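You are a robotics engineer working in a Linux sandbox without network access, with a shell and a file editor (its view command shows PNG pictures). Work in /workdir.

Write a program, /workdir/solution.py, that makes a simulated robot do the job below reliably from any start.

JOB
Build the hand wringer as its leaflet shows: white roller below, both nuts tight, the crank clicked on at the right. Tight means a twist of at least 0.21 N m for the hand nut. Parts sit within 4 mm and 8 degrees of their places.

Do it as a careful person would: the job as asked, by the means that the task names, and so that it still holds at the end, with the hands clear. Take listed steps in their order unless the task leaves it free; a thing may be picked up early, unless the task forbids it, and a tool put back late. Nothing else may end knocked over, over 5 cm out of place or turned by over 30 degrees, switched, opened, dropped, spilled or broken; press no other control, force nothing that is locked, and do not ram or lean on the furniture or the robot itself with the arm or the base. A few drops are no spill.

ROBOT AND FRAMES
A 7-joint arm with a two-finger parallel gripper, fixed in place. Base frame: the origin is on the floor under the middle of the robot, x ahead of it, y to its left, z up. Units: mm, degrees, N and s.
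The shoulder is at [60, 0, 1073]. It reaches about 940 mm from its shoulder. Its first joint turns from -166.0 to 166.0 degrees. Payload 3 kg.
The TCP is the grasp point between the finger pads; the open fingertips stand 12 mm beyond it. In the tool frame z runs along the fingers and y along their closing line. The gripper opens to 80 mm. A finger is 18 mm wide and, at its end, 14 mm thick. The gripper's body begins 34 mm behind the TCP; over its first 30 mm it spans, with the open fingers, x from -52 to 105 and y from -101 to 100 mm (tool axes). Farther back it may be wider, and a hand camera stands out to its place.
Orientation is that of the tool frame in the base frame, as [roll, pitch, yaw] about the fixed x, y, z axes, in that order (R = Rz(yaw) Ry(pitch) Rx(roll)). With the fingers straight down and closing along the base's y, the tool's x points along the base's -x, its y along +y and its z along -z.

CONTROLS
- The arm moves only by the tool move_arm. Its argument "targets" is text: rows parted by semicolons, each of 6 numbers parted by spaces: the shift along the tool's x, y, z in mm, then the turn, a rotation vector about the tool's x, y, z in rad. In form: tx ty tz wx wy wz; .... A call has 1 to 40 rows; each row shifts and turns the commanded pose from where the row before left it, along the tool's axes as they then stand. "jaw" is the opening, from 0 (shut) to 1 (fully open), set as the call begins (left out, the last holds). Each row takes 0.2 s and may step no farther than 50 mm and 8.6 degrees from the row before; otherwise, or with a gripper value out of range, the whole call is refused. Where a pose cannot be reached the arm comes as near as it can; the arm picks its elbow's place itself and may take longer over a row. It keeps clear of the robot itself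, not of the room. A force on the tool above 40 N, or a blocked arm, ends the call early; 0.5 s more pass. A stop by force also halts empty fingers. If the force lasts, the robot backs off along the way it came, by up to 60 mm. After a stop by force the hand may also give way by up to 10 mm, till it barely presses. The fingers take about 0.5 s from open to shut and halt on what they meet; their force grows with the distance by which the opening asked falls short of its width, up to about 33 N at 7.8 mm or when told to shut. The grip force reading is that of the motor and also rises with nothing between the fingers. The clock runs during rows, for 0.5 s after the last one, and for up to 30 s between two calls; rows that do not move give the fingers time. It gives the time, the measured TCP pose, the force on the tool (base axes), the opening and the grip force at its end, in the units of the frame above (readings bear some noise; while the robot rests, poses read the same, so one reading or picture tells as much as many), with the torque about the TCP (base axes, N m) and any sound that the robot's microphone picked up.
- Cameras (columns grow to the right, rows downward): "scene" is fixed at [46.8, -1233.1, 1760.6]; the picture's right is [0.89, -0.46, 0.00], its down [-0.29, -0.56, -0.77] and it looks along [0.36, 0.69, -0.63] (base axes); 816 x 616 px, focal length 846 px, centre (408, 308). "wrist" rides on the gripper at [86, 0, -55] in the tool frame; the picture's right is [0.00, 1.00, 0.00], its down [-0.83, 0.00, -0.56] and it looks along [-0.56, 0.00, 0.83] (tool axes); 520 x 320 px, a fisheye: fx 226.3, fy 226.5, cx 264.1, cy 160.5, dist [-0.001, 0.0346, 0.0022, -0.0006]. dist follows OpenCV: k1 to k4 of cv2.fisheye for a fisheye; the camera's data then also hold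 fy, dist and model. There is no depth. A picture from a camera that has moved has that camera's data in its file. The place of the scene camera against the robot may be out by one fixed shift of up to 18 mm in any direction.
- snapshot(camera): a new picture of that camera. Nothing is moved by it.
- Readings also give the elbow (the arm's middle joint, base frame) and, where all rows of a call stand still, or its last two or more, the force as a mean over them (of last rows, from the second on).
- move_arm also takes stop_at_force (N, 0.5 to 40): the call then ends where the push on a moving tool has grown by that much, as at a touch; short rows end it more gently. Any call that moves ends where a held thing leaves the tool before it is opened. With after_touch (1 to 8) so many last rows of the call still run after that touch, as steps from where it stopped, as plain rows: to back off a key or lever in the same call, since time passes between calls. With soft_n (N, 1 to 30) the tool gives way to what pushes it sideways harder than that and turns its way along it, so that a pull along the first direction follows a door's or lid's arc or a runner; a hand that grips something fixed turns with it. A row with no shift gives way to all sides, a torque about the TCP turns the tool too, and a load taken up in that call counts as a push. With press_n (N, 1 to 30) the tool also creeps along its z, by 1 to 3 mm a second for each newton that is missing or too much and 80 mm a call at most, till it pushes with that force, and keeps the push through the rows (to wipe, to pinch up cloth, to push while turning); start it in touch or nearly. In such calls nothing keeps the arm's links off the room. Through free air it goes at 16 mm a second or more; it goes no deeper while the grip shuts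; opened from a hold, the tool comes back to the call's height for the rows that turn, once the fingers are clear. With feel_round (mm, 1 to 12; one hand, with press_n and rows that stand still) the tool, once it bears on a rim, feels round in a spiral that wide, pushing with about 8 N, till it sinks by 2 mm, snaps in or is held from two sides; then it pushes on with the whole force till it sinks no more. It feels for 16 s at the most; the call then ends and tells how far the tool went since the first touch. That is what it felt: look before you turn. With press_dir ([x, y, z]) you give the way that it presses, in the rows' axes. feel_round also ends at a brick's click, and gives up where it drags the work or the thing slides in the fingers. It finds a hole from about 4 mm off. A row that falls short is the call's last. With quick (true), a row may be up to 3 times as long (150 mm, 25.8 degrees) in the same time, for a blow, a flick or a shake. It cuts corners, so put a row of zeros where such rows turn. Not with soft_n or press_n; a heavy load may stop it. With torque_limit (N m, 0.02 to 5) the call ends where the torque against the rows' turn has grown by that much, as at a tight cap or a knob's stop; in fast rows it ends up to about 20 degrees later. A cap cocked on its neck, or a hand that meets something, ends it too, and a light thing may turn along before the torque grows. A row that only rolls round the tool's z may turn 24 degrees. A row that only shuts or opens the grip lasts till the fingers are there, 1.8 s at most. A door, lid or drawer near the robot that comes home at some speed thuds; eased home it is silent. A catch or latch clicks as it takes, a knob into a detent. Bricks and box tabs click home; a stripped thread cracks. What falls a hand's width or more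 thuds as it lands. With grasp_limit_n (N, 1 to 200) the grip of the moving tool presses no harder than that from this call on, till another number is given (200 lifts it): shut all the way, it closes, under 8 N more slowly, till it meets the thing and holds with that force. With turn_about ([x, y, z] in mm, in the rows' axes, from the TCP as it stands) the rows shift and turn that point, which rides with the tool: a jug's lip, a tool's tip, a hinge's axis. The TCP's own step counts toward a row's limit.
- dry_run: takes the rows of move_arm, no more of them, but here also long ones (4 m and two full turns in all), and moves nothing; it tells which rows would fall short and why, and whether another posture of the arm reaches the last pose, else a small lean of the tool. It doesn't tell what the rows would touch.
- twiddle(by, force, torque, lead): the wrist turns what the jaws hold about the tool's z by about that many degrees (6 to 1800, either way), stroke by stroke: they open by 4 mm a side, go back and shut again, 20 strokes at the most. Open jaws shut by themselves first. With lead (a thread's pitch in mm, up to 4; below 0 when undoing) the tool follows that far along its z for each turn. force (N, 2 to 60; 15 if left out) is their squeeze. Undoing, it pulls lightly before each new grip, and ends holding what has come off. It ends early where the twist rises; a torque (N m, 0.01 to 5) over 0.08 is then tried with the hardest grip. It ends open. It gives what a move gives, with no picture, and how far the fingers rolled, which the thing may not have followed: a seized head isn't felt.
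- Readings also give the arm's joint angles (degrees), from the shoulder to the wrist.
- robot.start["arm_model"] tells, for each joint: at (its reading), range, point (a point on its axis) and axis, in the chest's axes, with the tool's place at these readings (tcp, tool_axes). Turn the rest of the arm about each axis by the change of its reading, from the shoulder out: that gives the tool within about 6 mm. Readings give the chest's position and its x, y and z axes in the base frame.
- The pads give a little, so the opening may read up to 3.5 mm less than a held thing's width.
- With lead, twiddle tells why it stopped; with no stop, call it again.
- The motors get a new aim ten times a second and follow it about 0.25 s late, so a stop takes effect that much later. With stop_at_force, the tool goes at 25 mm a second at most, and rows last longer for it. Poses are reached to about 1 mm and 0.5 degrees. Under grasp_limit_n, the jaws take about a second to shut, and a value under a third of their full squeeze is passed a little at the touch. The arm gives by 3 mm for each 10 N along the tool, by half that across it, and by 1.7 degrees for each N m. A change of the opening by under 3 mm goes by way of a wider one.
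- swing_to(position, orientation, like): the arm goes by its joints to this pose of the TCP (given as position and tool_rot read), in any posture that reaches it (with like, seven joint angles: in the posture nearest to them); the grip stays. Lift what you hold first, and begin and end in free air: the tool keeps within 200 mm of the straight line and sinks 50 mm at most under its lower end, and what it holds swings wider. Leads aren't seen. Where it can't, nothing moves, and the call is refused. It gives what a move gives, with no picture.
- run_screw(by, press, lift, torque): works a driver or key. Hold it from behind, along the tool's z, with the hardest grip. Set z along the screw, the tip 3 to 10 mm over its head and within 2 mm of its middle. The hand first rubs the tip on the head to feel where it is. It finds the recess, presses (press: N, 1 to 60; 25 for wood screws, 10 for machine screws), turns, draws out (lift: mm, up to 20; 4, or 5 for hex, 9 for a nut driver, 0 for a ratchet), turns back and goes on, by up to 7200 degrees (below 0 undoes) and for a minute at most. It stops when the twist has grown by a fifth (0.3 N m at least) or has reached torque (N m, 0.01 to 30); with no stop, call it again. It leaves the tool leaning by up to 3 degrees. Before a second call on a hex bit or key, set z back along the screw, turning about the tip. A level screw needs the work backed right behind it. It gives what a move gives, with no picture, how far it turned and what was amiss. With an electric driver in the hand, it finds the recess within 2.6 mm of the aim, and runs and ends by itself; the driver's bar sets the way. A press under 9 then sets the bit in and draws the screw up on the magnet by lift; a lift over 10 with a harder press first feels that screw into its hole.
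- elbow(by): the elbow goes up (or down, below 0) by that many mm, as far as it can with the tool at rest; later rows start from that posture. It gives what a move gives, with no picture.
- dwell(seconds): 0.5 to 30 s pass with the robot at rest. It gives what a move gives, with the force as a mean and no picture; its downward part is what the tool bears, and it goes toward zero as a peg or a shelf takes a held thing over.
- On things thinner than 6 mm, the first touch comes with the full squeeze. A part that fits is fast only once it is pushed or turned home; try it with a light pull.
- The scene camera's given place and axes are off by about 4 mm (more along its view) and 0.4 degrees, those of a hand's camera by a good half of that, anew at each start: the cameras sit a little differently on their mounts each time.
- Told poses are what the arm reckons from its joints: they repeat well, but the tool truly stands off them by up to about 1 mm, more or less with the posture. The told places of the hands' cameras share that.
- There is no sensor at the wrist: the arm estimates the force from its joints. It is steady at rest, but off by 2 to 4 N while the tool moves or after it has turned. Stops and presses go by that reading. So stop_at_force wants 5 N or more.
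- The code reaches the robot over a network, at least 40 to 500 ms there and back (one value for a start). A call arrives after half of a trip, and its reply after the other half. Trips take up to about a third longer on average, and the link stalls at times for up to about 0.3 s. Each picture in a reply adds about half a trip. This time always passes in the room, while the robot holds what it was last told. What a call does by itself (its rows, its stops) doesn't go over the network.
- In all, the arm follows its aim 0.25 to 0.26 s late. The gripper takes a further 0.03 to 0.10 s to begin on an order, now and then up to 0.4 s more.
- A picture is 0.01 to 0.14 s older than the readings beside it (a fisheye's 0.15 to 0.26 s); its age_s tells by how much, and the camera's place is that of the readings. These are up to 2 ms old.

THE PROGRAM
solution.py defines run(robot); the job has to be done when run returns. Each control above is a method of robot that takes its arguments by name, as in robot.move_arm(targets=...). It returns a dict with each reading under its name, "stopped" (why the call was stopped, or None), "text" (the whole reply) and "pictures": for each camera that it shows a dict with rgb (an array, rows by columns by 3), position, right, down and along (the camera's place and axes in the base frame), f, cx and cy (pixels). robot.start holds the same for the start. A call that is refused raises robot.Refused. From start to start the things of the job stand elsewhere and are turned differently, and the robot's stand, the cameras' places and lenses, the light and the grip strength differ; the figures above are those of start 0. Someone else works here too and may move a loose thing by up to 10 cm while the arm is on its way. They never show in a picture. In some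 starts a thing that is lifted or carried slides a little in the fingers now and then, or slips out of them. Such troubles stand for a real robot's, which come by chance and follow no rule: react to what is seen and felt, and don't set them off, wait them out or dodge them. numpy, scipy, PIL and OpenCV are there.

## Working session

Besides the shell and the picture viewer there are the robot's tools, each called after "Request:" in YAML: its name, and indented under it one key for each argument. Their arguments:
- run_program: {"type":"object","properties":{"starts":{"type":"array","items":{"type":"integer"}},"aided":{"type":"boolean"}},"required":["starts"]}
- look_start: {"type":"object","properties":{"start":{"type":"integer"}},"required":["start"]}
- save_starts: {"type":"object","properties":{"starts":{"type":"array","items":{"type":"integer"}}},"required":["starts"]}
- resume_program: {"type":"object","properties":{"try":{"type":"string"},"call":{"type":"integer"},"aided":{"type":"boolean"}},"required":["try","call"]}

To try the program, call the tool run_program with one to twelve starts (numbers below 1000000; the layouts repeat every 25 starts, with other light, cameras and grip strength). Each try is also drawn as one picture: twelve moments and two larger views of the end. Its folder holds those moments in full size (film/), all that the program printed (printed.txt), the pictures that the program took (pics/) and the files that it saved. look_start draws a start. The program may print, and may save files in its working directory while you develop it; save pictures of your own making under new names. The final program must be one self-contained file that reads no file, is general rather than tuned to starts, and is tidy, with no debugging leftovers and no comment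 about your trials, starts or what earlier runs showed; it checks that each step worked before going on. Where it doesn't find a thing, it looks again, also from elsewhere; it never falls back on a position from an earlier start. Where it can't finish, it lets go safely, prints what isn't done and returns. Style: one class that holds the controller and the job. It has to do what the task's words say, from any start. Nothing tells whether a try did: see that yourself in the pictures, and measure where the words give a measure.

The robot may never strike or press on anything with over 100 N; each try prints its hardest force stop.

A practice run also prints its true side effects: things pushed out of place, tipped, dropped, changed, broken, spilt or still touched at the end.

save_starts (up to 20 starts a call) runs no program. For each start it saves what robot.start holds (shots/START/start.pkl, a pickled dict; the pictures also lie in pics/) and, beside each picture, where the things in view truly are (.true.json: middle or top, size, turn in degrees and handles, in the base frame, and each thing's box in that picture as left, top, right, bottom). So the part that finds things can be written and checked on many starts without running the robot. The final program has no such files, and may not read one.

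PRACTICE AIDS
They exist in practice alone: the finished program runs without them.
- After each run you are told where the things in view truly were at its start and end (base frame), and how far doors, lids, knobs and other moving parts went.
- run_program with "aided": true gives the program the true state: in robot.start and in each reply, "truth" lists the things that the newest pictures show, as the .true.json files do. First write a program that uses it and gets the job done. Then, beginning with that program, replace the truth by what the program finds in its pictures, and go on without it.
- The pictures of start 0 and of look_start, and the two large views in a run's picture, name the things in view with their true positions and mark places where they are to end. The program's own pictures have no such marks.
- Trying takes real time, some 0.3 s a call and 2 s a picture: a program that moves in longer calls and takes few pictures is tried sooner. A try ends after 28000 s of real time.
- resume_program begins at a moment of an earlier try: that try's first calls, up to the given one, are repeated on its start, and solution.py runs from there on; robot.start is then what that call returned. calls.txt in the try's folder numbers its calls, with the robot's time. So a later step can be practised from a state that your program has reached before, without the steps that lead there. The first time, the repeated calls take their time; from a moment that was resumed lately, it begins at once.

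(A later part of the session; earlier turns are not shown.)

```bash
cd /workdir && ls && wc -l src/* && cat src/a_geom.py src/c_arm.py
```

```text
build.py
dev
lg
lh
pics
resume.txt
runs
shots
solution.py
src
start0
v
  154 src/a_geom.py
  174 src/b_parts.py
  132 src/c_arm.py
  179 src/d_search.py
  206 src/d_vision.py
  216 src/e_motion.py
  171 src/f_find.py
  331 src/g_grip.py
  248 src/h_build.py
 1811 total
"""Builds the hand wringer in the order of its leaflet.

Every part is a small solid model. Its pose, lying or held, comes from fitting the model's edges to
pictures of the hand camera. Grips are chosen by reach and clearance. Lengths are in mm, poses 4 x 4.
"""
import contextlib
import itertools
import time
from types import SimpleNamespace as Record

import cv2
import numpy as np
from numpy.linalg import inv
from scipy import ndimage
from scipy.spatial.transform import Rotation

EX, EY, EZ = np.eye(3)


# ---------------------------------------------------------------- poses

def unit(v):
    v = np.asarray(v, float)
    return v / (np.linalg.norm(v, axis=-1, keepdims=True) + 1e-12)


def pose(at=(0, 0, 0), axes=np.eye(3)):
    T = np.eye(4)
    T[:3, :3], T[:3, 3] = axes, at
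    return T


def shift(x=0.0, y=0.0, z=0.0):
    return pose((x, y, z))


def turn(axis, degrees):
    return pose(axes=Rotation.from_rotvec(unit(axis) * np.radians(degrees)).as_matrix())


def twist(step):
    """The pose for a shift and a rotation vector."""
    return pose(step[:3], Rotation.from_rotvec(step[3:]).as_matrix())


def untwist(T):
    return np.r_[T[:3, 3], Rotation.from_matrix(T[:3, :3]).as_rotvec()]


def rigid(T):
    """The pose with its rounding errors taken out."""
    return twist(untwist(T))


def apply(T, points):
    return np.asarray(points, float) @ T[:3, :3].T + T[:3, 3]


def gap(A, B):
    """Distance and angle (degrees) between two poses."""
    step = untwist(inv(A) @ B)
    return np.linalg.norm(step[:3]), np.degrees(np.linalg.norm(step[3:]))


def between(A, B, share):
    step = untwist(inv(A) @ B)
    return A @ twist(step * share)


def aimed(z, x, at=(0, 0, 0)):
    """The pose with this z axis and its x axis as near to x as can be."""
    z = unit(z)
    x = unit(np.asarray(x, float) - np.dot(x, z) * z)
    return pose(at, np.column_stack([x, np.cross(z, x), z]))


def angle(a, b):
    return np.degrees(np.arccos(np.clip(np.dot(unit(a), unit(b)), -1, 1)))


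def heading(v):
    return np.degrees(np.arctan2(v[1], v[0]))


# ---------------------------------------------------------------- solids

def prism(outline, low, high, axis=2, smooth=False):
    """A convex outline (counter-clockwise) drawn out along an axis."""
    outline = np.asarray(outline, float)
    order = np.argsort([(axis + 1) % 3, (axis + 2) % 3, axis])
    lift = lambda flat, level: np.c_[flat, np.full(len(flat), level)][:, order]
    foot, top, along = lift(outline, low), lift(outline, high), np.eye(3)[axis]
    side = unit(np.cross(np.roll(foot, -1, 0) - foot, along))
    edges = []
    for i in range(len(outline)):
        j = (i + 1) % len(outline)
        edges += [(foot[i], foot[j], side[i], -along, False), (top[i], top[j], side[i], along, False),
                  (foot[j], top[j], side[i], side[j], smooth)]
    return Record(corners=np.r_[foot, top], edges=edges, normals=np.r_[side, [-along, along]],
                  levels=np.r_[(side * foot).sum(1), -low, high])


def box(x0, x1, y0, y1, z0, z1):
    (x0, x1), (y0, y1) = sorted((x0, x1)), sorted((y0, y1))
    return prism([(x0, y0), (x1, y0), (x1, y1), (x0, y1)], z0, z1)


def rod(radius, low, high, at=(0, 0), axis=2, sides=24):
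    a = np.arange(sides) * 2 * np.pi / sides
    return prism(np.c_[np.cos(a), np.sin(a)] * radius + at, low, high, axis, smooth=sides > 8)


def hull(pieces):
    """A union of convex pieces."""
    return Record(pieces=pieces, normals=np.concatenate([p.normals for p in pieces]),
                  levels=np.concatenate([p.levels for p in pieces]),
                  first=np.cumsum([0] + [len(p.levels) for p in pieces[:-1]]),
                  corners=np.concatenate([p.corners for p in pieces]))


def solid(pieces, bores=(), spacing=1.5):
    """A hull with points along its true edges and along the rims of its bores."""
    body, rows = hull(pieces), []
    for is_rim, group in enumerate((pieces, bores)):
        for a, b, n1, n2, smooth in (edge for piece in group for edge in piece.edges):
            if is_rim and smooth:
                continue
            length = np.linalg.norm(b - a)
            count = max(1, round(length / spacing))
            traits = np.r_[(b - a) / length, n2 if is_rim else n1, n2, smooth, is_rim, length / count]
            rows.append(np.c_[a + np.outer(np.arange(count) + 0.5, b - a) / count, np.tile(traits, (count, 1))])
    rows = np.concatenate(rows)
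    at, n1, n2 = rows[:, :3], rows[:, 6:9], rows[:, 9:12]
    across = unit(n1 - n2)
    covered = [inside(body, at + 0.1 * d) for d in (across, -across, unit(n1 + n2))]
    flush = (covered[0] != covered[1]) & ~covered[2]
    rows = rows[~(flush | (covered[0] & covered[1])) | (rows[:, 13] > 0)]
    body.points, body.tangents, body.n1, body.n2 = (rows[:, k:k + 3] for k in (0, 3, 6, 9))
    body.smooth, body.rim, body.lengths = rows[:, 12] > 0, rows[:, 13] > 0, rows[:, 14]
    return body


def inside(body, points):
    return (np.maximum.reduceat(points @ body.normals.T - body.levels, body.first, 1) < 0).any(1)


def blocked(body, eye, points, reach):
    """Which rays from the eye to the points meet the body within reach (1 is at the point)."""
    rate = ((points - eye) @ body.normals.T).astype(np.float32)
    rate[np.abs(rate) < 1e-6] = 1e-6
    t = (body.levels - body.normals @ eye).astype(np.float32) / rate
    enter = np.maximum.reduceat(np.where(rate < 0, t, 0), body.first, 1)
    leave = np.minimum.reduceat(np.where(rate > 0, t, np.inf), body.first, 1)
    return (enter < np.minimum(leave, np.reshape(reach, (-1, 1)))).any(1)
from a_geom import *  # BUILD


# ---------------------------------------------------------------- kinematics

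def read_arm(start):
    model = start["arm_model"]
    chest = pose(start["chest position"], np.transpose(start["chest axes"]))
    tool = chest @ pose(model["tcp"], np.transpose(model["tool_axes"]))
    axes = unit(np.array(model["axis"]) @ chest[:3, :3].T)
    cross = np.array([np.cross(np.eye(3), a) for a in axes])
    low, high = np.transpose(model["range"])
    return Record(at=np.array(model["at"]), points=apply(chest, model["point"]), axes=axes, cross=cross,
                  tool=rigid(tool), low=np.maximum(low, [-999, -999, -999, 30, -999, -999, -999]), high=high)


def forward(arm, joints):
    """Tool poses, joint points and joint axes for rows of joint angles."""
    a = np.radians(np.atleast_2d(joints) - arm.at)
    R, p = np.tile(np.eye(3), (len(a), 1, 1)), np.zeros((len(a), 3))
    points, axes = np.empty((2, len(a), 7, 3))
    for i, K in enumerate(arm.cross):
        points[:, i], axes[:, i] = R @ arm.points[i] + p, R @ arm.axes[i]
        R = R @ (np.eye(3) + np.sin(a[:, i, None, None]) * K + (1 - np.cos(a[:, i, None, None])) * (K @ K))
        p = points[:, i] - R @ arm.points[i]
    T = np.tile(np.eye(4), (len(a), 1, 1))
    T[:, :3, :3], T[:, :3, 3] = R, p
    return T @ arm.tool, points, axes


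def solve(arm, targets, seeds, rounds=12, free=(1, 1, 1, 1, 1, 1, 1), spare=0.0, wrap=False):
    """Damped least squares from the seeds. Gives the joint angles and how far each pose is missed."""
    targets = np.reshape(targets, (-1, 4, 4))
    q = np.array(np.broadcast_to(seeds, (len(targets), 7)), float)
    lever = 200.0
    for k in range(rounds + 1):
        T, points, axes = forward(arm, q)
        spin = Rotation.from_matrix(targets[:, :3, :3] @ T[:, :3, :3].transpose(0, 2, 1)).as_rotvec()
        error = np.c_[targets[:, :3, 3] - T[:, :3, 3], lever * spin]
        miss = np.linalg.norm(error, axis=1)
        if k == rounds or miss.max() < 0.05:
            break
        J = np.concatenate([np.cross(axes, T[:, None, :3, 3] - points), lever * axes], 2) * np.reshape(free, (7, 1))
        error *= np.minimum(1, 120 / (miss + 1e-9))[:, None]
        damping = (20 + 15 * np.minimum(miss, 120))[:, None, None] * np.eye(6)
        q += np.degrees(J @ np.linalg.solve(J.transpose(0, 2, 1) @ J + damping, error[..., None]))[..., 0]
        count = 6 if wrap else 7
        q[:, :count] = np.clip(q, arm.low + spare, arm.high - spare)[:, :count]
    if wrap:
        middle = (arm.low[6] + arm.high[6]) / 2
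        q[:, 6] = (q[:, 6] - middle + 180) % 360 - 180 + middle
    return q, miss


def postures(arm, targets):
    """Elbow-up joint angles for each pose, and the degrees left to the nearest limit (below 0: out of reach)."""
    targets = np.reshape(targets, (-1, 4, 4))
    wrist = targets[:, :3, 3] - 207 * targets[:, :3, 2] - arm.points[1]
    seeds = np.tile([0.0, 20, 0, 110, 0, 50, 0], (len(targets), 1))
    seeds[:, 0] = heading(wrist.T)
    q, miss = solve(arm, targets, seeds, 30, free=(1, 1, 0, 1, 1, 1, 1), wrap=True)
    return q, np.where(miss < 0.5, leeway(arm, q), -miss)


def slant(tools):
    """What it costs that the fingers do not point straight down."""
    return np.where(tools[..., 2, 2] < -0.3, 0.4 * np.degrees(np.arccos(np.clip(-tools[..., 2, 2], -1, 1))), np.inf)


def leeway(arm, q):
    return np.minimum(q - arm.low, arm.high - q).min(-1)


# ---------------------------------------------------------------- clearance

def crate(x0, x1, y0, y1, z0, z1):
    """A box as 3 x 5 numbers: its axes, its middle and its half sizes."""
    low, high = np.array([x0, y0, z0], float), np.array([x1, y1, z1], float)
    return np.c_[np.eye(3), (low + high) / 2, np.abs(high - low) / 2]


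def moved(T, crates):
    """Crates carried along by one pose or by each of several."""
    T, crates = np.asarray(T)[..., None, :, :], np.asarray(crates)
    out = T[..., :3, :3] @ crates
    out[..., 3] += T[..., :3, 3]
    out[..., 4] = crates[..., 4]
    return out


def round_crates(radius, low, high, at=(0, 0)):
    """Three crates that make up a six-sided bar along z."""
    bar = [crate(-radius * 0.577, radius * 0.577, -radius, radius, low, high)]
    return [moved(shift(*at) @ turn(EZ, a), bar)[0] for a in (0, 60, 120)]


def separation(movers, fixed, most=30.0):
    """For each set of moving crates, the least distance to the fixed ones (by separating axes)."""
    result = np.full(len(movers), float(most))
    local = np.einsum("nkmi,mij->nkmj", movers[:, :, None, :, 3] - fixed[:, :, 3], fixed[:, :, :3])
    apart = np.linalg.norm(np.maximum(np.abs(local) - fixed[:, :, 4], 0), axis=-1)
    n, k, m = np.nonzero(apart < np.linalg.norm(movers[..., 4], axis=-1)[..., None] + most)
    a, b = movers[n, k], fixed[m]
    for by_edges in (False, True):
        A, B = a[:, :, :3].transpose(0, 2, 1), b[:, :, :3].transpose(0, 2, 1)
        axes = np.cross(A[:, :, None], B[:, None]).reshape(-1, 9, 3) if by_edges else np.concatenate([A, B], 1)
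        axes = unit(axes + 1e-9)
        spans = np.abs(axes @ a[:, :, :3]) @ a[:, :, 4:] + np.abs(axes @ b[:, :, :3]) @ b[:, :, 4:]
        widest = (np.abs(axes @ (a - b)[:, :, 3:4]) - spans)[..., 0].max(1)
        best = np.maximum(widest, best) if by_edges else widest
        close = best < most
        a, b, n, best = a[close], b[close], n[close], best[close]
    np.minimum.at(result, n, best)
    return result


def hand_crates(opening):
    half = opening / 2
    fingers = [crate(-wide, wide, side * (half + inner), side * (half + outer), low, high) for side in (1, -1)
               for wide, inner, outer, low, high in ((9, 0, 14.5, 0, 12), (9.5, 0, 18, -8, 0),
                                                     (10.5, 3, 23, -20, -8), (11, 3, 27, -36, -20))]
    return np.array(fingers + [
        crate(-21, 21, -101, 101, -50, -34), crate(-27, 27, -102, 102, -70, -50), crate(-32, 32, -104, 104, -100, -70),
        crate(-53, -28, -22, 22, -89, -44), crate(74, 111, -14, 14, -84, -46), crate(30, 80, -6, 6, -95, -62),
        crate(-46, 46, -92, 100, -155, -100), crate(-48, 48, -48, 48, -260, -155)])


def forearm_crates(points, axes):
    """The forearm and the wrist housing, from the joints' points and axes."""
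    T = np.tile(np.eye(4), (len(points), 1, 1))
    T[:, :3] = np.stack([np.cross(axes[:, 5], axes[:, 4]), axes[:, 5], axes[:, 4], points[:, 5]], -1)
    return moved(T, [crate(-55, 55, -125, 56, -330, 54)])
```

```bash
cd /workdir && cat src/b_parts.py
```

```text
from c_arm import *  # BUILD


# ---------------------------------------------------------------- the kit
# The frame's axes: x to the right along the rollers, y away from the robot, z up from the board.

POST_X, STUD_Y, POST_TOP, STUD_TOP, SILL, DECK = 125.0, 20.5, 158.0, 187.0, 44.0, 12.0
BLOCK_HIGH, AXLE_HIGH, PAD_THICK, BEAM_THICK, NUT_HIGH, BOARD_THICK = 40.5, 33.5, 12.0, 14.0, 17.0, 12.0
SHAFT_END, HUB_HIGH = 168.0, 18.0
THREAD, TIGHT = 1.25, 0.21
SIDES = (-1, 1)
BOARD_AT = shift(0, -85)

# Ranges of brightness, tint and blueness (logarithms, measured against the wood of the board).
RED = (-9, 9), (0.45, 9), (-9, 9)
GREEN = (-9, 9), (-9, -0.3), (-9, 0.3)
BLUE = (-9, 9), (-0.4, -0.05), (0.48, 9)
BLACK = (-9, -0.6), (-0.09, 0.09), (0.08, 0.45)
WHITE = (-0.3, 9), (-0.055, 0.05), (0.13, 0.36)
STEEL = (-9, 9), (-0.055, 0.05), (0.13, 0.36)
CREAM = (-9, 9), (-0.13, -0.02), (-0.2, 0.19)
WOOD = (-9, 9), (-0.025, 0.2), (-0.4, 0.08)

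UPRIGHT, OVER = np.eye(4), turn(EX, 180)
HALF_TURNS = [UPRIGHT, turn(EZ, 180)]
ALL_TURNS = [turn(EZ, a) for a in range(0, 360, 15)]


def grips(at, closing, width, cost=0.0, fitting=0, pitches=range(-180, 180, 10)):
    """Tool poses round one closing line. Up to the pitch `fitting` they serve to build the part in."""
    down = -EZ if abs(closing[2]) < 0.9 else EX
    return [Record(tool=pose(at) @ turn(closing, pitch) @ aimed(down, np.cross(side * closing, down)), width=width,
                   cost=cost, fitting=bool(fitting) and abs(pitch) <= fitting) for pitch in pitches for side in SIDES]


def kind(name, colour, pieces, crates, bores=(), alike=HALF_TURNS, rests=(UPRIGHT,), holds=(), spot=None, painted=None):
    """A sort of part. alike: turns that leave it the same; rests: ways to lie; spot: the middle of its colour;
    painted: which points bear that colour."""
    size = np.ptp(np.concatenate([piece.corners for piece in pieces]), axis=0)
    spacing = np.clip(size.max() / 60, 1.0, 3.0)
    body = solid(pieces, bores, spacing)
    low = body.corners.min(0)
    cloud = low + size * np.random.default_rng(0).random((4000, 3))
    cloud = cloud[painted(*cloud.T)] if painted else cloud
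    palm = moved(np.array([grip.tool for grip in holds]).reshape(-1, 4, 4), hand_crates(80)[8:])
    holds = [grip for grip, room in zip(holds, separation(palm, np.array(crates))) if room > 2]
    return Record(name=name, colour=colour, body=body, sketch=solid(pieces, bores, 3.5 * spacing), size=size,
                  middle=low + size / 2, spot=low + size / 2 if spot is None else np.array(spot, float),
                  core=cloud[inside(body, cloud)][:60], crates=np.array(crates), alike=alike, rests=rests, grips=holds,
                  long=size[0] > 150, rolls=name.endswith("roller"))


def frame_kind():
    pieces, crates = [box(-145, 145, -65, 65, 0, DECK)], [crate(-145, 145, -65, 65, 0, DECK)]
    post = np.array([(13, DECK), (28, DECK), (28, POST_TOP), (15, POST_TOP), (13, POST_TOP - 5)])
    gusset = np.array([(28, DECK), (59, DECK), (28, 56)])
    for s in SIDES:
        x = sorted((s * (POST_X - 8), s * (POST_X + 8)))
        pieces += [box(*x, -13, 13, DECK, SILL), rod(4, POST_TOP, STUD_TOP - 1.5, (s * POST_X, s * STUD_Y), sides=12)]
        crates += [crate(*x, -28, 28, DECK, SILL), crate(s * 121, s * 129, s * 16.5, s * 24.5, POST_TOP, STUD_TOP)]
        for g in SIDES:
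            pieces += [prism((outline * (g, 1))[::g], *x, axis=0) for outline in (post, gusset)]
            crates += [crate(*x, g * y0, g * y1, DECK, top)
                       for y0, y1, top in ((13, 28, POST_TOP), (28, 43, 56), (43, 59, 35))]
    return kind("frame", GREEN, pieces, crates)


def block_kind():
    pieces = [box(-8.6, 8.6, -12.5, 12.5, 0, 28.5)]
    for s in SIDES:
        pieces += [box(s * 8.6, s * 12.5, -18, 18, 0, 28.5), box(-8.6, 8.6, s * 5.6, s * 12.5, 28.5, BLOCK_HIGH)]
        pieces += [box(s * 8.6, s * 12.5, g * 5.6, g * 18, 28.5, BLOCK_HIGH) for g in SIDES]
    holds = grips((0, 0, 28), EX, 25, fitting=30) + grips((0, 0, 16), EX, 25, 10) + grips((0, 0, 20), EZ, 40.5, 30)
    holds += [grip for s in SIDES for grip in grips((s * 9, 0, 28), EY, 36, 10)]
    return kind("bearing block", CREAM, pieces, [crate(-12.5, 12.5, -18, 18, 0, BLOCK_HIGH)], holds=holds,
                rests=(UPRIGHT, turn(EY, 90), turn(EX, 90), OVER))


def pad_kind():
    pieces = [box(-8.6, 8.6, -12.5, 12.5, 0, PAD_THICK), rod(4, PAD_THICK, 25.5, sides=12)]
    pieces += [box(s * 8.6, s * 12.5, -18, 18, 0, PAD_THICK) for s in SIDES]
    holds = grips((0, 0, 12), EX, 25, fitting=30)
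    holds += [grip for at in ((0, 0, 0), (0, 9, 8), (0, -9, 8)) for grip in grips(at, EX, 25, 10)]
    holds += [grip for s in SIDES for z in (4, 11) for grip in grips((s * 11, 0, z), EY, 36, 10)]
    holds += [grip for T in ALL_TURNS[:12] for grip in grips((0, 0, 27), T[:3, 0], 8, 25, pitches=range(-30, 31, 10))]
    return kind("pressure pad", BLACK, pieces, [crate(-12.5, 12.5, -18, 18, 0, PAD_THICK), crate(-4, 4, -4, 4, 12, 26)],
                rests=(UPRIGHT, turn(EY, 90), turn(EX, 90), turn(EY, 122), turn(EX, 136)), holds=holds, spot=(0, 0, 8))


def buffer_kind():
    flipped = [T @ shift(z=20) @ OVER for T in ALL_TURNS]
    holds = [grip for T in ALL_TURNS[:12] for z, cost in ((17, 0), (3, 0), (10, 5))
             for grip in grips((0, 0, z), T[:3, 0], 22, cost, fitting=180)]
    holds += grips((0, 0, 10), EZ, 20, 20)
    return kind("buffer", RED, [rod(11, 0, 20)], round_crates(11, 0, 20), [rod(4.6, 0, 20, sides=12)],
                ALL_TURNS + flipped, (UPRIGHT, turn(EY, 90)), holds)


def nut_kind():
    sixths = ALL_TURNS[::4]
    holds = [grip for T in ALL_TURNS[:12] for z in (14, 8) for grip in grips((0, 0, z), T[:3, 1], 32, fitting=z > 10)]
    return kind("hand nut", BLACK, [rod(16.7, 5, NUT_HIGH, sides=6), rod(9, 0, 5, sides=12)],
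                round_crates(14.5, 0, NUT_HIGH), [rod(4.2, 0, NUT_HIGH, sides=12), rod(6.5, 16.9, NUT_HIGH, sides=16)],
                sixths, (UPRIGHT, OVER, turn(EX, 90)), holds, painted=lambda x, y, z: np.hypot(x, y) > 10)


def crank_kind():
    pieces = [rod(11, 0, HUB_HIGH), box(0, 64, -6.7, 6.7, 0.01, 7)]
    pieces += [rod(radius, low, high, (56, 0), sides=12) for radius, low, high in ((7.5, 7, 20), (9, 20, 48), (7.5, 48, 58))]
    crates = round_crates(11, 0, HUB_HIGH) + [crate(0, 64, -7, 7, 0, 7), crate(47, 65, -9, 9, 7, 58)]
    holds = grips((0, 0, 13), EY, 22, fitting=60)
    holds += [grip for a in (-20, 20) for grip in grips((0, 0, 15), turn(EZ, a)[:3, 1], 22, 10, 60, (-50, -40))]
    holds += [grip for T in ALL_TURNS[:12:2] for grip in grips((56, 0, 34), T[:3, 0], 18, 25, pitches=range(-180, 180, 15))]
    return kind("crank", GREEN, pieces, crates, alike=[UPRIGHT], spot=(8, 0, 9), painted=lambda x, y, z: x < 45,
                rests=(UPRIGHT, turn(EX, 90), turn(EX, -90)), holds=holds)


def pan_kind():
    pieces = [box(-99.7, 99.7, -27.6, 27.6, 0, 2)]
    for s in SIDES:
        pieces += [box(-99.7, 99.7, s * 25.6, s * 27.6, 2, 18.8), box(s * 97, s * 99.7, -25.6, 25.6, 2, 18.8)]
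    holds = [grip for x in range(-80, 81, 20) for grip in grips((x, 0, 17), EY, 56, abs(x), fitting=30 * (abs(x) < 50))]
    return kind("drain pan", STEEL, pieces, [crate(-100, 100, -28, 28, 0, 20)], holds=holds)


def beam_kind():
    holds = [grip for x in range(-60, 61, 20) for grip in grips((x, 0, 12), EY, 58, abs(x), fitting=30 * (abs(x) < 30))]
    return kind("top beam", WOOD, [box(-145, 145, -29, 29, 0, BEAM_THICK)], [crate(-145, 145, -29, 29, 0, BEAM_THICK)],
                [rod(5, 0, BEAM_THICK, (s * POST_X, s * STUD_Y), sides=16) for s in SIDES], holds=holds)


def roller_kind(name, colour, end):
    pieces = [rod(radius, low, high, axis=0, sides=sides) for radius, low, high, sides in (
        (20, -105, 105, 36), (9, -111.5, -105, 16), (9, 105, 111.5, 16), (5, -142, -111.5, 16), (5, 111.5, end, 16))]
    crates = moved(turn(EY, 90), round_crates(20, -105, 105) + [crate(-5, 5, -5, 5, -142, end)])
    holds = [grip for x in (0, -20, 20) for grip in grips((x + (end - 142) / 4, 0, 2), EY, 40, abs(x), fitting=30)]
    return kind(name, colour, pieces, crates, alike=HALF_TURNS if end == 142 else [UPRIGHT], holds=holds, spot=(0, 0, 0))


FRAME, PAN, BLOCK, PAD, BUFFER = frame_kind(), pan_kind(), block_kind(), pad_kind(), buffer_kind()
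BEAM, NUT, CRANK = beam_kind(), nut_kind(), crank_kind()
WHITE_ROLLER, BLUE_ROLLER = roller_kind("white roller", WHITE, SHAFT_END), roller_kind("blue roller", BLUE, 142)
KINDS = (BLUE_ROLLER, WHITE_ROLLER, PAN, BUFFER, CRANK, BLOCK, PAD, NUT, BEAM)


def step(name, sort, seat, entry, slack=1.0):
    """A part's seat in the frame's axes. It meets the work `entry` above its seat (along the seat's z) and may be
    let go up to `slack` above it."""
    return Record(name=name, kind=sort, seat=seat, entry=entry, slack=slack)


def pair(name, sort, level, top, slack=1.0, aside=0.0):
    return [step(f"{side} {name}", sort, shift(s * POST_X, s * aside, level), top - level, slack)
            for s, side in zip(SIDES, ("left", "right"))]


UPPER, PADS = SILL + BLOCK_HIGH, SILL + 2 * BLOCK_HIGH
LEAFLET = [
    step("drain pan", PAN, shift(z=DECK), 7),
    *pair("lower block", BLOCK, SILL, POST_TOP, 134 - SILL),
    step("white roller", WHITE_ROLLER, shift(z=SILL + AXLE_HIGH), 17),
    *pair("upper block", BLOCK, UPPER, POST_TOP, 134 - UPPER),
    step("blue roller", BLUE_ROLLER, shift(z=UPPER + AXLE_HIGH), 17),
    *pair("pressure pad", PAD, PADS, POST_TOP, 21),
    *pair("buffer", BUFFER, PADS + PAD_THICK, POST_TOP, 5),
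    step("top beam", BEAM, shift(z=POST_TOP), STUD_TOP - POST_TOP),
    *pair("hand nut", NUT, POST_TOP + BEAM_THICK, STUD_TOP, 8, STUD_Y),
    step("crank", CRANK, shift(SHAFT_END - 14, 0, SILL + AXLE_HIGH) @ turn(EY, 90), 14)]

CARD = kind("leaflet", STEEL, [box(-210, 210, 0, 0.5, 0, 297)], [crate(-213, 213, -3, 130, -8, 300)])
BEHIND = moved(shift(0, 100, -BOARD_THICK) @ turn(EX, -26), [crate(-300, 320, 0, 150, 0, 300)])[0]
BOARD = kind("board", WOOD, [box(-440, 440, -165, 165, -BOARD_THICK, 0)], [
    crate(-1500, 1500, -210, 700, -100, -BOARD_THICK), crate(-440, 440, -165, 165, -BOARD_THICK, 0),
    *(crate(x - 7, x + 7, y - 12, y + 12, 0, 23) for x in (-POST_X, POST_X) for y in (-45, -120))])
```

```bash
cd /workdir && cat src/d_vision.py src/d_search.py
```

```text
from b_parts import *  # BUILD


# ---------------------------------------------------------------- pictures

def camera_pose(picture):
    return rigid(pose(picture["position"], np.column_stack([picture[k] for k in ("right", "down", "along")])))


def hand_screen(width):
    """What the hand hides from its own camera."""
    half = width / 2
    finger = np.array([(half + 2, -7), (half + 5, -36), (half + 30, -36), (half + 30, -25), (half + 19, -7)])
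    return hull([box(-23, 23, -107, 107, -60, -31.5)]
                + [box(-10.5, 10.5, s * (half - 0.7), s * (half + 17), -8, 13.5) for s in SIDES]
                + [prism((finger * (s, 1))[::s], -13, 13, axis=0) for s in SIDES])


def grain(image, faint):
    """The direction of the edges as cosine and sine of the double angle, fading for faint edges."""
    du, dv = (cv2.Sobel(image, -1, *order) / 8 for order in ((1, 0), (0, 1)))
    uu, uv, vv = (du * du).sum(2), (du * dv).sum(2), (dv * dv).sum(2)
    return np.dstack([uu - vv, 2 * uv]) / (uu + vv + faint ** 2)[..., None]


def make_view(picture, eye, tool=None, width=80.0):
    """A picture made ready for use: linear light, colour tones and edges."""
    rgb = picture["rgb"].astype(np.float32)
    smooth = cv2.GaussianBlur(rgb, (0, 0), 0.8)
    red, green, blue = np.log(smooth + 8).transpose(2, 0, 1)
    return Record(eye=eye, tool=tool, width=width, focal=np.array([picture["f"], picture.get("fy", picture["f"])]),
                  rgb=picture["rgb"],  # DEV
                  centre=np.array([picture["cx"], picture["cy"]]) - 0.5, size=np.array(rgb.shape[1::-1]),
                  fisheye=picture["dist"] if picture.get("model") == "fisheye" else None,
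                  screens=[] if tool is None else [(hand_screen(width), tool)],
                  light=cv2.GaussianBlur((rgb / 255) ** 2.2, (0, 0), 0.6),
                  tones=np.dstack([green, red - green + 0.6 * (blue - green), blue - green]),
                  wood=np.array([np.median(green), 0.0, -0.25]), masks={}, grain=grain(np.log(smooth + 25), 0.04),
                  coarse_grain=grain(cv2.GaussianBlur(np.log(smooth + 25), (0, 0), 1.5), 0.025))


def project(view, points):
    q = (points - view.eye[:3, 3]) @ view.eye[:3, :3]
    if view.fisheye is None:
        return view.centre + view.focal * q[..., :2] / np.maximum(q[..., 2:], 1)
    r = np.hypot(q[..., 0], q[..., 1]) + 1e-9
    t = np.arctan2(r, q[..., 2])
    return view.centre + view.focal * q[..., :2] * (t * np.polyval([*view.fisheye[::-1], 1], t * t) / r)[..., None]


def sample(image, pixels, how=cv2.INTER_LINEAR):
    pixels = np.asarray(pixels, np.float32)
    values = cv2.remap(image, pixels.reshape(-1, pixels.shape[-2], 2), None, how)
    return values.reshape(pixels.shape[:-1] + image.shape[2:])


def in_sight(view, points, screens=()):
    """Which points are in the picture and hidden neither by the hand nor by the screens (solid, pose)."""
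    pixels = project(view, points)
    seen = ((pixels > 3) & (pixels < view.size - 4)).all(1)
    if view.fisheye is not None:
        seen &= np.linalg.norm(pixels - view.centre, axis=1) < view.size[0] / 2 - 8
    for body, T in (*view.screens, *screens):
        back = inv(T)
        eye, local = apply(back, view.eye[:3, 3]), apply(back, points[seen])
        seen[seen] = ~blocked(body, eye, local, 1 - 1.5 / np.linalg.norm(local - eye, axis=1))
    return seen


def balance(view, board):
    """Takes the wood of the board as the measure of the picture's colours."""
    points = apply(board, np.mgrid[-430:431:10, -155:156:10, 0:1].reshape(3, -1).T)
    points = points[in_sight(view, points)]
    if len(points) > 30:
        tones = sample(view.tones, project(view, points))
        tones = tones[np.abs(tones[:, 1] - view.wood[1]) < 0.15]
        if len(tones) > 20:
            view.wood = np.median(tones[tones[:, 2] < np.percentile(tones[:, 2], 25) + 0.12], axis=0)
            view.masks.clear()
    return view


def coloured(view, colour):
    """How well each pixel has the colour, from 0 to 1."""
    if colour not in view.masks:
        low, high = (np.transpose(colour) + view.wood).astype(np.float32)
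        within = np.minimum(view.tones - low, high - view.tones) / np.float32([0.3, 0.03, 0.06])
        view.masks[colour] = np.clip(within + 0.5, 0, 1).prod(2)
    return view.masks[colour]


# ---------------------------------------------------------------- fitting a model's edges

def outline(body, T, view, screens=()):
    """The model's visible edge points: their places, pixels, normals in the picture, and which are on a contour."""
    eye = apply(inv(T), view.eye[:3, 3])
    toward = eye - body.points
    front1, front2 = (toward * body.n1).sum(1) > 0, (toward * body.n2).sum(1) > 0
    i = np.flatnonzero(np.where(body.smooth, front1 != front2, front1 | front2))
    i = i[~blocked(body, eye, body.points[i], 1 - 0.5 / np.linalg.norm(toward[i], axis=1))]
    i = i[in_sight(view, apply(T, body.points[i]), screens)]
    points = apply(T, body.points[i])
    pixels = project(view, points)
    along = project(view, points + 0.1 * body.tangents[i] @ T[:3, :3].T) - pixels
    return Record(points=points, pixels=pixels, normals=unit(along[:, ::-1] * (1, -1)),
                  lengths=10 * np.linalg.norm(along, axis=1) * body.lengths[i],
                  contour=(front1 != front2)[i] | body.rim[i])


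def slopes(view, points):
    """Pixels per mm along each axis: points x 3 x 2."""
    return (project(view, points[:, None] + 0.1 * np.eye(3)) - project(view, points)[:, None]) * 10


def edge_offsets(body, T, view, reach, screens=()):
    """Looks for the picture's edge within reach pixels of each edge point.
    Rows: the point, the offset's gradient, the offset and its weight."""
    line = outline(body, T, view, screens)
    if len(line.points) < 3:
        return np.zeros((0, 8))
    steps = np.arange(-reach - 1, reach + 1.01, 0.5)
    across = line.pixels[:, None] + steps[:, None] * line.normals[:, None]
    aside = (line.normals[:, ::-1] * (1, -1))[:, None]
    profile = np.maximum(sum(sample(view.light, across + k * aside, cv2.INTER_CUBIC) for k in (-1, 0, 1)) / 3, 0)
    rise, contrast = (np.linalg.norm(p[:, 2:] - p[:, :-2], axis=2) for p in (profile, 255 * profile ** (1 / 2.2)))
    before, here, after, steps = rise[:, :-2], rise[:, 1:-1], rise[:, 2:], steps[2:-2]
    contrast = contrast[:, 1:-1] * ((here >= before) & (here > after))
    best = np.arange(len(here)), (contrast / (contrast + 25) * np.exp(-0.5 * (steps / (0.7 * reach)) ** 2)).argmax(1)
    offsets = (steps + np.clip(0.25 * (before - after) / np.minimum(before - 2 * here + after, -1e-6), -1, 1))[best]
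    weights = contrast[best] ** 2 / (contrast[best] ** 2 + 8 ** 2) * np.minimum(line.lengths, 3) / 2
    return np.c_[line.points, (slopes(view, line.points) * line.normals[:, None]).sum(2), offsets, weights]


def levers(rows, about):
    """How the offsets change with a shift and a turn of the points, in the axes of a pose."""
    gradient = rows[:, 3:6]
    return np.c_[gradient @ about[:3, :3], np.cross(rows[:, :3] - about[:3, 3], gradient) @ about[:3, :3]]


def robust_step(J, rows, reach, spread, sofar):
    """Least squares that lets stray edges go. spread is how far each unknown may be from where it began."""
    step, offsets = np.zeros(len(spread)), rows[:, 6]
    for width in (0.6, 0.6, 0.4, 0.25, 0.25, 0.25):
        weights = 0.3 * rows[:, 7] / (1 + ((offsets - J @ step) / (width * reach)) ** 2) ** 2
        step = np.linalg.solve((J.T * weights) @ J + np.diag(spread ** -2), J.T @ (weights * offsets) - sofar / spread ** 2)
    return step


def fit(body, T, views, spread, reaches=(4, 3, 2, 1.5), screens=(), about=None):
    """Moves a model onto the edges in the views. spread: mm and degrees, in the axes of the pose `about`."""
    about = pose(apply(T, body.corners.mean(0))) if about is None else about
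    spread, moves = np.r_[spread[:3], np.radians(spread[3:])], np.zeros(6)
    within = inv(about) @ T
    for reach in reaches:
        pivot = about @ twist(moves)
        rows = np.concatenate([edge_offsets(body, pivot @ within, view, reach, screens) for view in views])
        moves += robust_step(levers(rows, pose(pivot[:3, 3], about[:3, :3])), rows, reach, spread, moves)
    return rigid(about @ twist(moves) @ within)


def calibrate(frame, mount, views):
    """Fits the frame and the camera's place on the hand together, with the finger pads as known marks.
    Gives how well they fit, and the two poses."""
    spread, moves = np.array([20, 20, 20, 0.002, 0.002, 0.2, 2, 2, 3, 0.005, 0.005, 0.005]), np.zeros(12)
    half = views[0].width / 2
    pads = solid([box(-8.7, 8.7, s * (half + 1), s * (half + 9.5), -5, 9.55) for s in SIDES], spacing=1.0)
    for reach in (12, 10, 8, 6, 4, 3, 2, 1.5):
        all_rows, J = [], []
        for view in views:
            view.eye = view.tool @ mount @ twist(moves[6:])
            rows = edge_offsets(FRAME.body, frame @ twist(moves[:6]), view, reach)
            marks = edge_offsets(pads, view.tool, Record(**{**vars(view), "screens": []}), reach)
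            x, y, z = apply(inv(view.tool), marks[:, :3]).T
            marks = marks[(np.abs(y) > half + 2) & ((x < 8.6) | (z > -4.9)) & (reach < 5)]
            marks[:, 7] *= 2 / len(views)
            all_rows += [rows, marks]
            J += [np.c_[levers(rows, frame), -levers(rows, view.eye)], np.c_[0 * marks[:, :6], -levers(marks, view.eye)]]
        moves += robust_step(np.concatenate(J), np.concatenate(all_rows), reach, spread, moves)
    frame = frame @ twist(moves[:6])
    return sharpness(FRAME, frame, views), frame, mount @ twist(moves[6:])


def likeness(sort, T, views, shifts=np.zeros((1, 3)), screens=(), rough=False):
    """How well the views show such a part at the pose (about 0 to 1), for each of several small shifts of it."""
    total, count = np.zeros(len(shifts)), 30.0
    for view in views:
        line = outline(sort.sketch if rough else sort.body, T, view, screens)
        core = apply(T, sort.core[:20] if rough else sort.core)
        core = core[in_sight(view, core, screens)]
        if len(line.points) < 6 or len(core) < 3:
            continue
        shifted = lambda points: project(view, points) + np.tensordot(shifts, slopes(view, points), (1, 1))
        u, v = line.normals.T
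        close = np.linalg.norm(view.eye[:3, 3] - core[0]) < 0.9 * view.focal[0]
        agree = (sample(view.coarse_grain if rough and close else view.grain, shifted(line.points)) * np.c_[u * u - v * v, 2 * u * v]).sum(2)
        weights = line.lengths * np.where(line.contour, 1.0, 0.4)
        colour = sample(coloured(view, sort.colour), shifted(core)).mean(1)
        total += (np.maximum(agree, 0) ** (2 if rough else 3) @ weights) * np.minimum(0.3 + colour, 1)
        count += weights.sum()
    return total / count


def sharpness(sort, T, views, screens=()):
    """The share of the model's edges that the views show within a pixel of their place."""
    rows = np.concatenate([edge_offsets(sort.body, T, view, 2, screens) for view in views])
    return rows[:, 7] @ np.exp(-0.5 * (rows[:, 6] / 0.7) ** 2) / (rows[:, 7].sum() + 10)
from d_vision import *  # BUILD


# ---------------------------------------------------------------- finding things

CELL = 2.5
PLAN = np.dstack(np.meshgrid(np.arange(-640, 640, CELL), np.arange(-225, 290, CELL)))


def silhouette(view, body, T):
    mask = np.zeros(view.size[::-1], np.uint8)
    for piece in body.pieces:
        pixels = np.clip(project(view, apply(T, piece.corners)), -4000, 4000)
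        cv2.fillConvexPoly(mask, cv2.convexHull((pixels * 8).astype(np.int32)), 1, shift=3)
    return mask


def green_patch(view):
    green = coloured(view, GREEN) > 0.5
    labels = ndimage.label(ndimage.binary_dilation(ndimage.binary_opening(green), iterations=2))[0]
    sizes = np.bincount(labels[green], minlength=2)
    return (green & (labels == sizes[1:].argmax() + 1)).astype(np.uint8)


def find_frame(views):
    """A rough pose of the frame from its green outline, and how well that matches (0 to 1)."""
    shown = [(view, patch) for view in views for patch in [green_patch(view)] if patch.sum() > 500]
    if not shown:
        return None, 0.0

    def match(T):
        masks = [(silhouette(view, FRAME.body, T), patch) for view, patch in shown]
        return np.mean([cv2.countNonZero(a & b) / cv2.countNonZero(a | b) for a, b in masks])

    def blot(mask):
        moments = cv2.moments(mask)
        return moments["m00"] + 1, np.array([moments["m10"], moments["m01"]]) / (moments["m00"] + 1)

    guesses = []
    for (view, patch), yaw in itertools.product(shown, range(0, 180, 15)):
        area, centre = blot(patch)
        pixel, distance = centre.copy(), 190 * view.focal[0] / np.sqrt(area)
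        for _ in range(4):
            at = apply(view.eye, distance * unit(np.r_[(pixel - view.centre) / view.focal, 1]))
            T = pose(at - 30 * EZ) @ turn(EZ, yaw)
            its_area, its_centre = blot(silhouette(view, FRAME.body, T))
            pixel, distance = pixel + centre - its_centre, distance * np.sqrt(its_area / area)
        guesses.append(T)
    best = max(guesses, key=match)
    ways = aimed(best[:3, 3] - shown[0][0].eye[:3, 3], shown[0][0].eye[:3, 0])[:3, :3].T * [[1], [1], [3]]
    for step in np.repeat([16, 8, 4, 2, 1], 6):
        best = max([best] + [T for s in SIDES for T in (best @ turn(EZ, s * step / 2),
                                                         *(pose(s * step * way) @ best for way in ways))], key=match)
    return best, match(best)


def scan(sort, poses, views, spread):
    """The best reading of a big thing near any of the poses, which may lie 30 mm apart."""
    shifts, guesses = np.mgrid[-18:19:3, -18:19:3, 0:1].reshape(3, -1).T, []
    for T in poses:
        scores = likeness(sort, T, views, shifts, rough=True)
        guesses.append((scores.max(), pose(shifts[scores.argmax()]) @ T))
    return fit(sort.body, max(guesses, key=lambda guess: guess[0])[1], views, spread, (8, 6, 4, 3, 2, 1.5))


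def find_card(frame, views):
    """The pose of the leaflet that stands behind the frame, or None."""
    places = itertools.product(range(-120, 151, 30), range(100, 191, 30), range(-14, 15, 2))
    T = scan(CARD, [frame @ shift(x, y, -7) @ turn(EZ, yaw) @ turn(EX, -30) for x, y, yaw in places], views, (10, 10, 3, 2, 2, 3))
    return T if rating(CARD, T, views) > 0.4 else None


def ground(points):
    """The height of the table, the board or the frame's deck under points (board's axes)."""
    x, y = np.abs(points[..., 0]), points[..., 1]
    return BOARD_THICK * (((x < 440) & (np.abs(y) < 165)) - 1.0) + DECK * ((x < 145) & (np.abs(y + BOARD_AT[1, 3]) < 65))


def overhead(sort, board, views):
    """The sort's colour, the edges and their strength as seen from straight above, at the height of such a part."""
    level = ndimage.gaussian_filter(ground(PLAN), 20 if sort.long else 3)
    level += min(sort.size[2], 23) if sort.long else sort.spot[2]
    points = apply(board, np.dstack([PLAN, level]))
    total, weights = 0.0, 0.1
    for view in views:
        pixels = project(view, points)
        colour = coloured(view, sort.colour)
        if sort.colour in (GREEN, BLACK):
            colour = colour * (1 - cv2.dilate(green_patch(view) & cv2.dilate(
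                silhouette(view, FRAME.body, board @ inv(BOARD_AT)), np.ones((15, 15))), np.ones((5, 5))))
        few = points[::3, ::3]
        seen = cv2.erode(in_sight(view, few.reshape(-1, 3)).reshape(few.shape[:2]).astype(np.float32), np.ones((3, 3)))
        weight = cv2.resize(seen * (300 / np.linalg.norm(few - view.eye[:3, 3], axis=2).clip(250)) ** 5, level.shape[::-1])
        flat = sample(view.tones, pixels) * np.float32([1, 1, 2])
        total += weight[..., None] * np.dstack([sample(colour, pixels), grain(flat, 0.05),
                                                np.linalg.norm(sample(view.grain, pixels), axis=2)])
        weights += weight[..., None]
    return (total / weights).astype(np.float32).transpose(2, 0, 1)


def likely_places(sort, board, views, count, near=None):
    """Where such parts may be, best first: x and y on the board and, for long parts, their heading."""
    colour, along, oblique, busy = overhead(sort, board, views)
    if sort.long:
        half = sort.size[:2] / 2 if sort.size[1] > 50 else np.array([105.0, 20.0])
        grid = np.dstack(np.meshgrid(*[np.arange(-64, 65) * CELL] * 2))
        scores = []
        for yaw in np.radians(np.arange(0, 180, 3)):
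            out = np.abs(grid @ [[np.cos(yaw), -np.sin(yaw)], [np.sin(yaw), np.cos(yaw)]]) - half
            rim = np.exp(-0.5 * (out.max(2) / 3) ** 2) * np.where(out[..., 0] > out[..., 1], 2, -1)
            face, halo = out.max(2) < 0, np.abs(out.max(2) - 12) < 8
            spread = lambda image, kernel: cv2.filter2D(image, -1, np.float32(kernel), borderType=cv2.BORDER_CONSTANT)
            edges = spread(np.float32(along * np.cos(2 * yaw) + oblique * np.sin(2 * yaw)), rim / np.abs(rim).sum())
            scores.append((edges + 0.1).clip(0) * spread(colour, face / face.sum() - 0.3 * halo / halo.sum()))
        score, yaws = np.max(scores, 0), 3.0 * np.argmax(scores, 0)
    else:
        blur = lambda image, mm: cv2.GaussianBlur(image, (0, 0), mm / CELL)
        score, yaws = (blur(colour, 0.3 * sort.size[1]) - 0.9 * blur(colour, 0.8 * sort.size[1])) * blur(busy, 15), None
    peaks = (score == ndimage.maximum_filter(score, 11)) & (score > 0.008)
    if near is not None:
        peaks &= np.linalg.norm(PLAN - apply(inv(board), near[0])[:2], axis=2) < near[1]
    cells = sorted(map(tuple, np.argwhere(peaks)), key=lambda cell: -score[cell])[:count]
    return [(PLAN[cell], None if yaws is None else yaws[cell]) for cell in cells if score[cell] > 0.1 * score[cells[0]]]


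def stances(sort, place, yaw):
    """The ways a part may lie at a place, flat or tipped over the board's edge: pose (board's axes) and oddness."""
    beyond = np.abs(place) - (440, 165)
    outward = np.eye(3)[beyond.argmax()] * np.sign(place[beyond.argmax()])
    if yaw is not None:
        beyond += np.abs([np.cos(np.radians(yaw)), np.sin(np.radians(yaw))]) * 20
    alike, known = np.array(sort.alike)[:, :3, :3], np.zeros((1, 3, 3))
    for (odd, rest), spin in itertools.product(enumerate(sort.rests), range(0, 360, 15) if yaw is None else (yaw, yaw + 180)):
        flat = turn(EZ, spin) @ rest
        if np.einsum("nij,ij->n", known, flat[:3, :3]).max() > 2.99:
            continue
        known = np.concatenate([known, flat[:3, :3] @ alike])
        tips = [(outward, 0)]
        if -14 < beyond.max() < sort.size.max() / 2 + 8:
            tips += [(outward, 1), (outward, 1.6)]
            tips += [(side * np.sign(side @ outward), 1) for side in flat[:3, :3].T if 0.3 < abs(side @ outward) < 0.97]
        for downhill, share in tips:
            tip = np.degrees(np.arcsin(min(0.55, BOARD_THICK / np.ptp(apply(flat, sort.body.corners) @ downhill))))
            T = turn(np.cross(EZ, downhill), share * tip) @ flat
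            T = pose(np.r_[place, 0] - apply(T, sort.spot)) @ T
            points = apply(T, sort.sketch.points)
            under = ground(points) if share else ground(np.r_[place, 0] + np.outer((-8, 8), outward))
            for lift in [(under - points[:, 2]).max()] if share else np.unique(under) - points[:, 2].min():
                yield shift(z=lift) @ T, bool(share), min(odd, 2) + 0.5 * bool(share)


def best_views(views, point, screens, count=3):
    views = [view for view in views if in_sight(view, point[None], screens)[0]]
    return sorted(views, key=lambda view: np.linalg.norm(view.eye[:3, 3] - point))[:count]


def recognise(sort, board, views, place, yaw, screens=()):
    """The best reading of a place as a part of this sort."""
    views = best_views(views, apply(board, np.r_[place, ground(place) + 15]), screens)
    best = Record(kind=sort, pose=None, score=0.0, tipped=False)
    if not views:
        return best
    step = np.linalg.norm(views[0].eye[:3, 3] - apply(board, np.r_[place, 15])).clip(220) / 150
    shifts = np.mgrid[-12:12.1:step, -12:12.1:step, 0:1].reshape(3, -1).T
    guesses = []
    for T, tipped, odd in stances(sort, place, yaw):
        scores = likeness(sort, board @ T, views, shifts, screens, rough=True) * 0.96 ** odd
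        guesses.append((scores.max(), pose(shifts[scores.argmax()]) @ board @ T, tipped, odd))
    for _, T, tipped, odd in sorted(guesses, key=lambda guess: -guess[0])[:6]:
        spread = (5, 5, 4, 10, 10, 15) if tipped else (5, 5, 3 if yaw is not None else 1.5, 0.3, 0.3, 15)
        T = fit(sort.body, T, views, spread, (3, 2, 1.5) if yaw is None else (7, 5, 3, 2, 1.5), screens)
        score = rating(sort, T, views, screens) * 0.96 ** odd
        if score > best.score:
            best = Record(kind=sort, pose=T, score=score, tipped=tipped)
    return best


def rating(sort, T, views, screens=()):
    return likeness(sort, T, views, screens=screens)[0] * sharpness(sort, T, views, screens)
```

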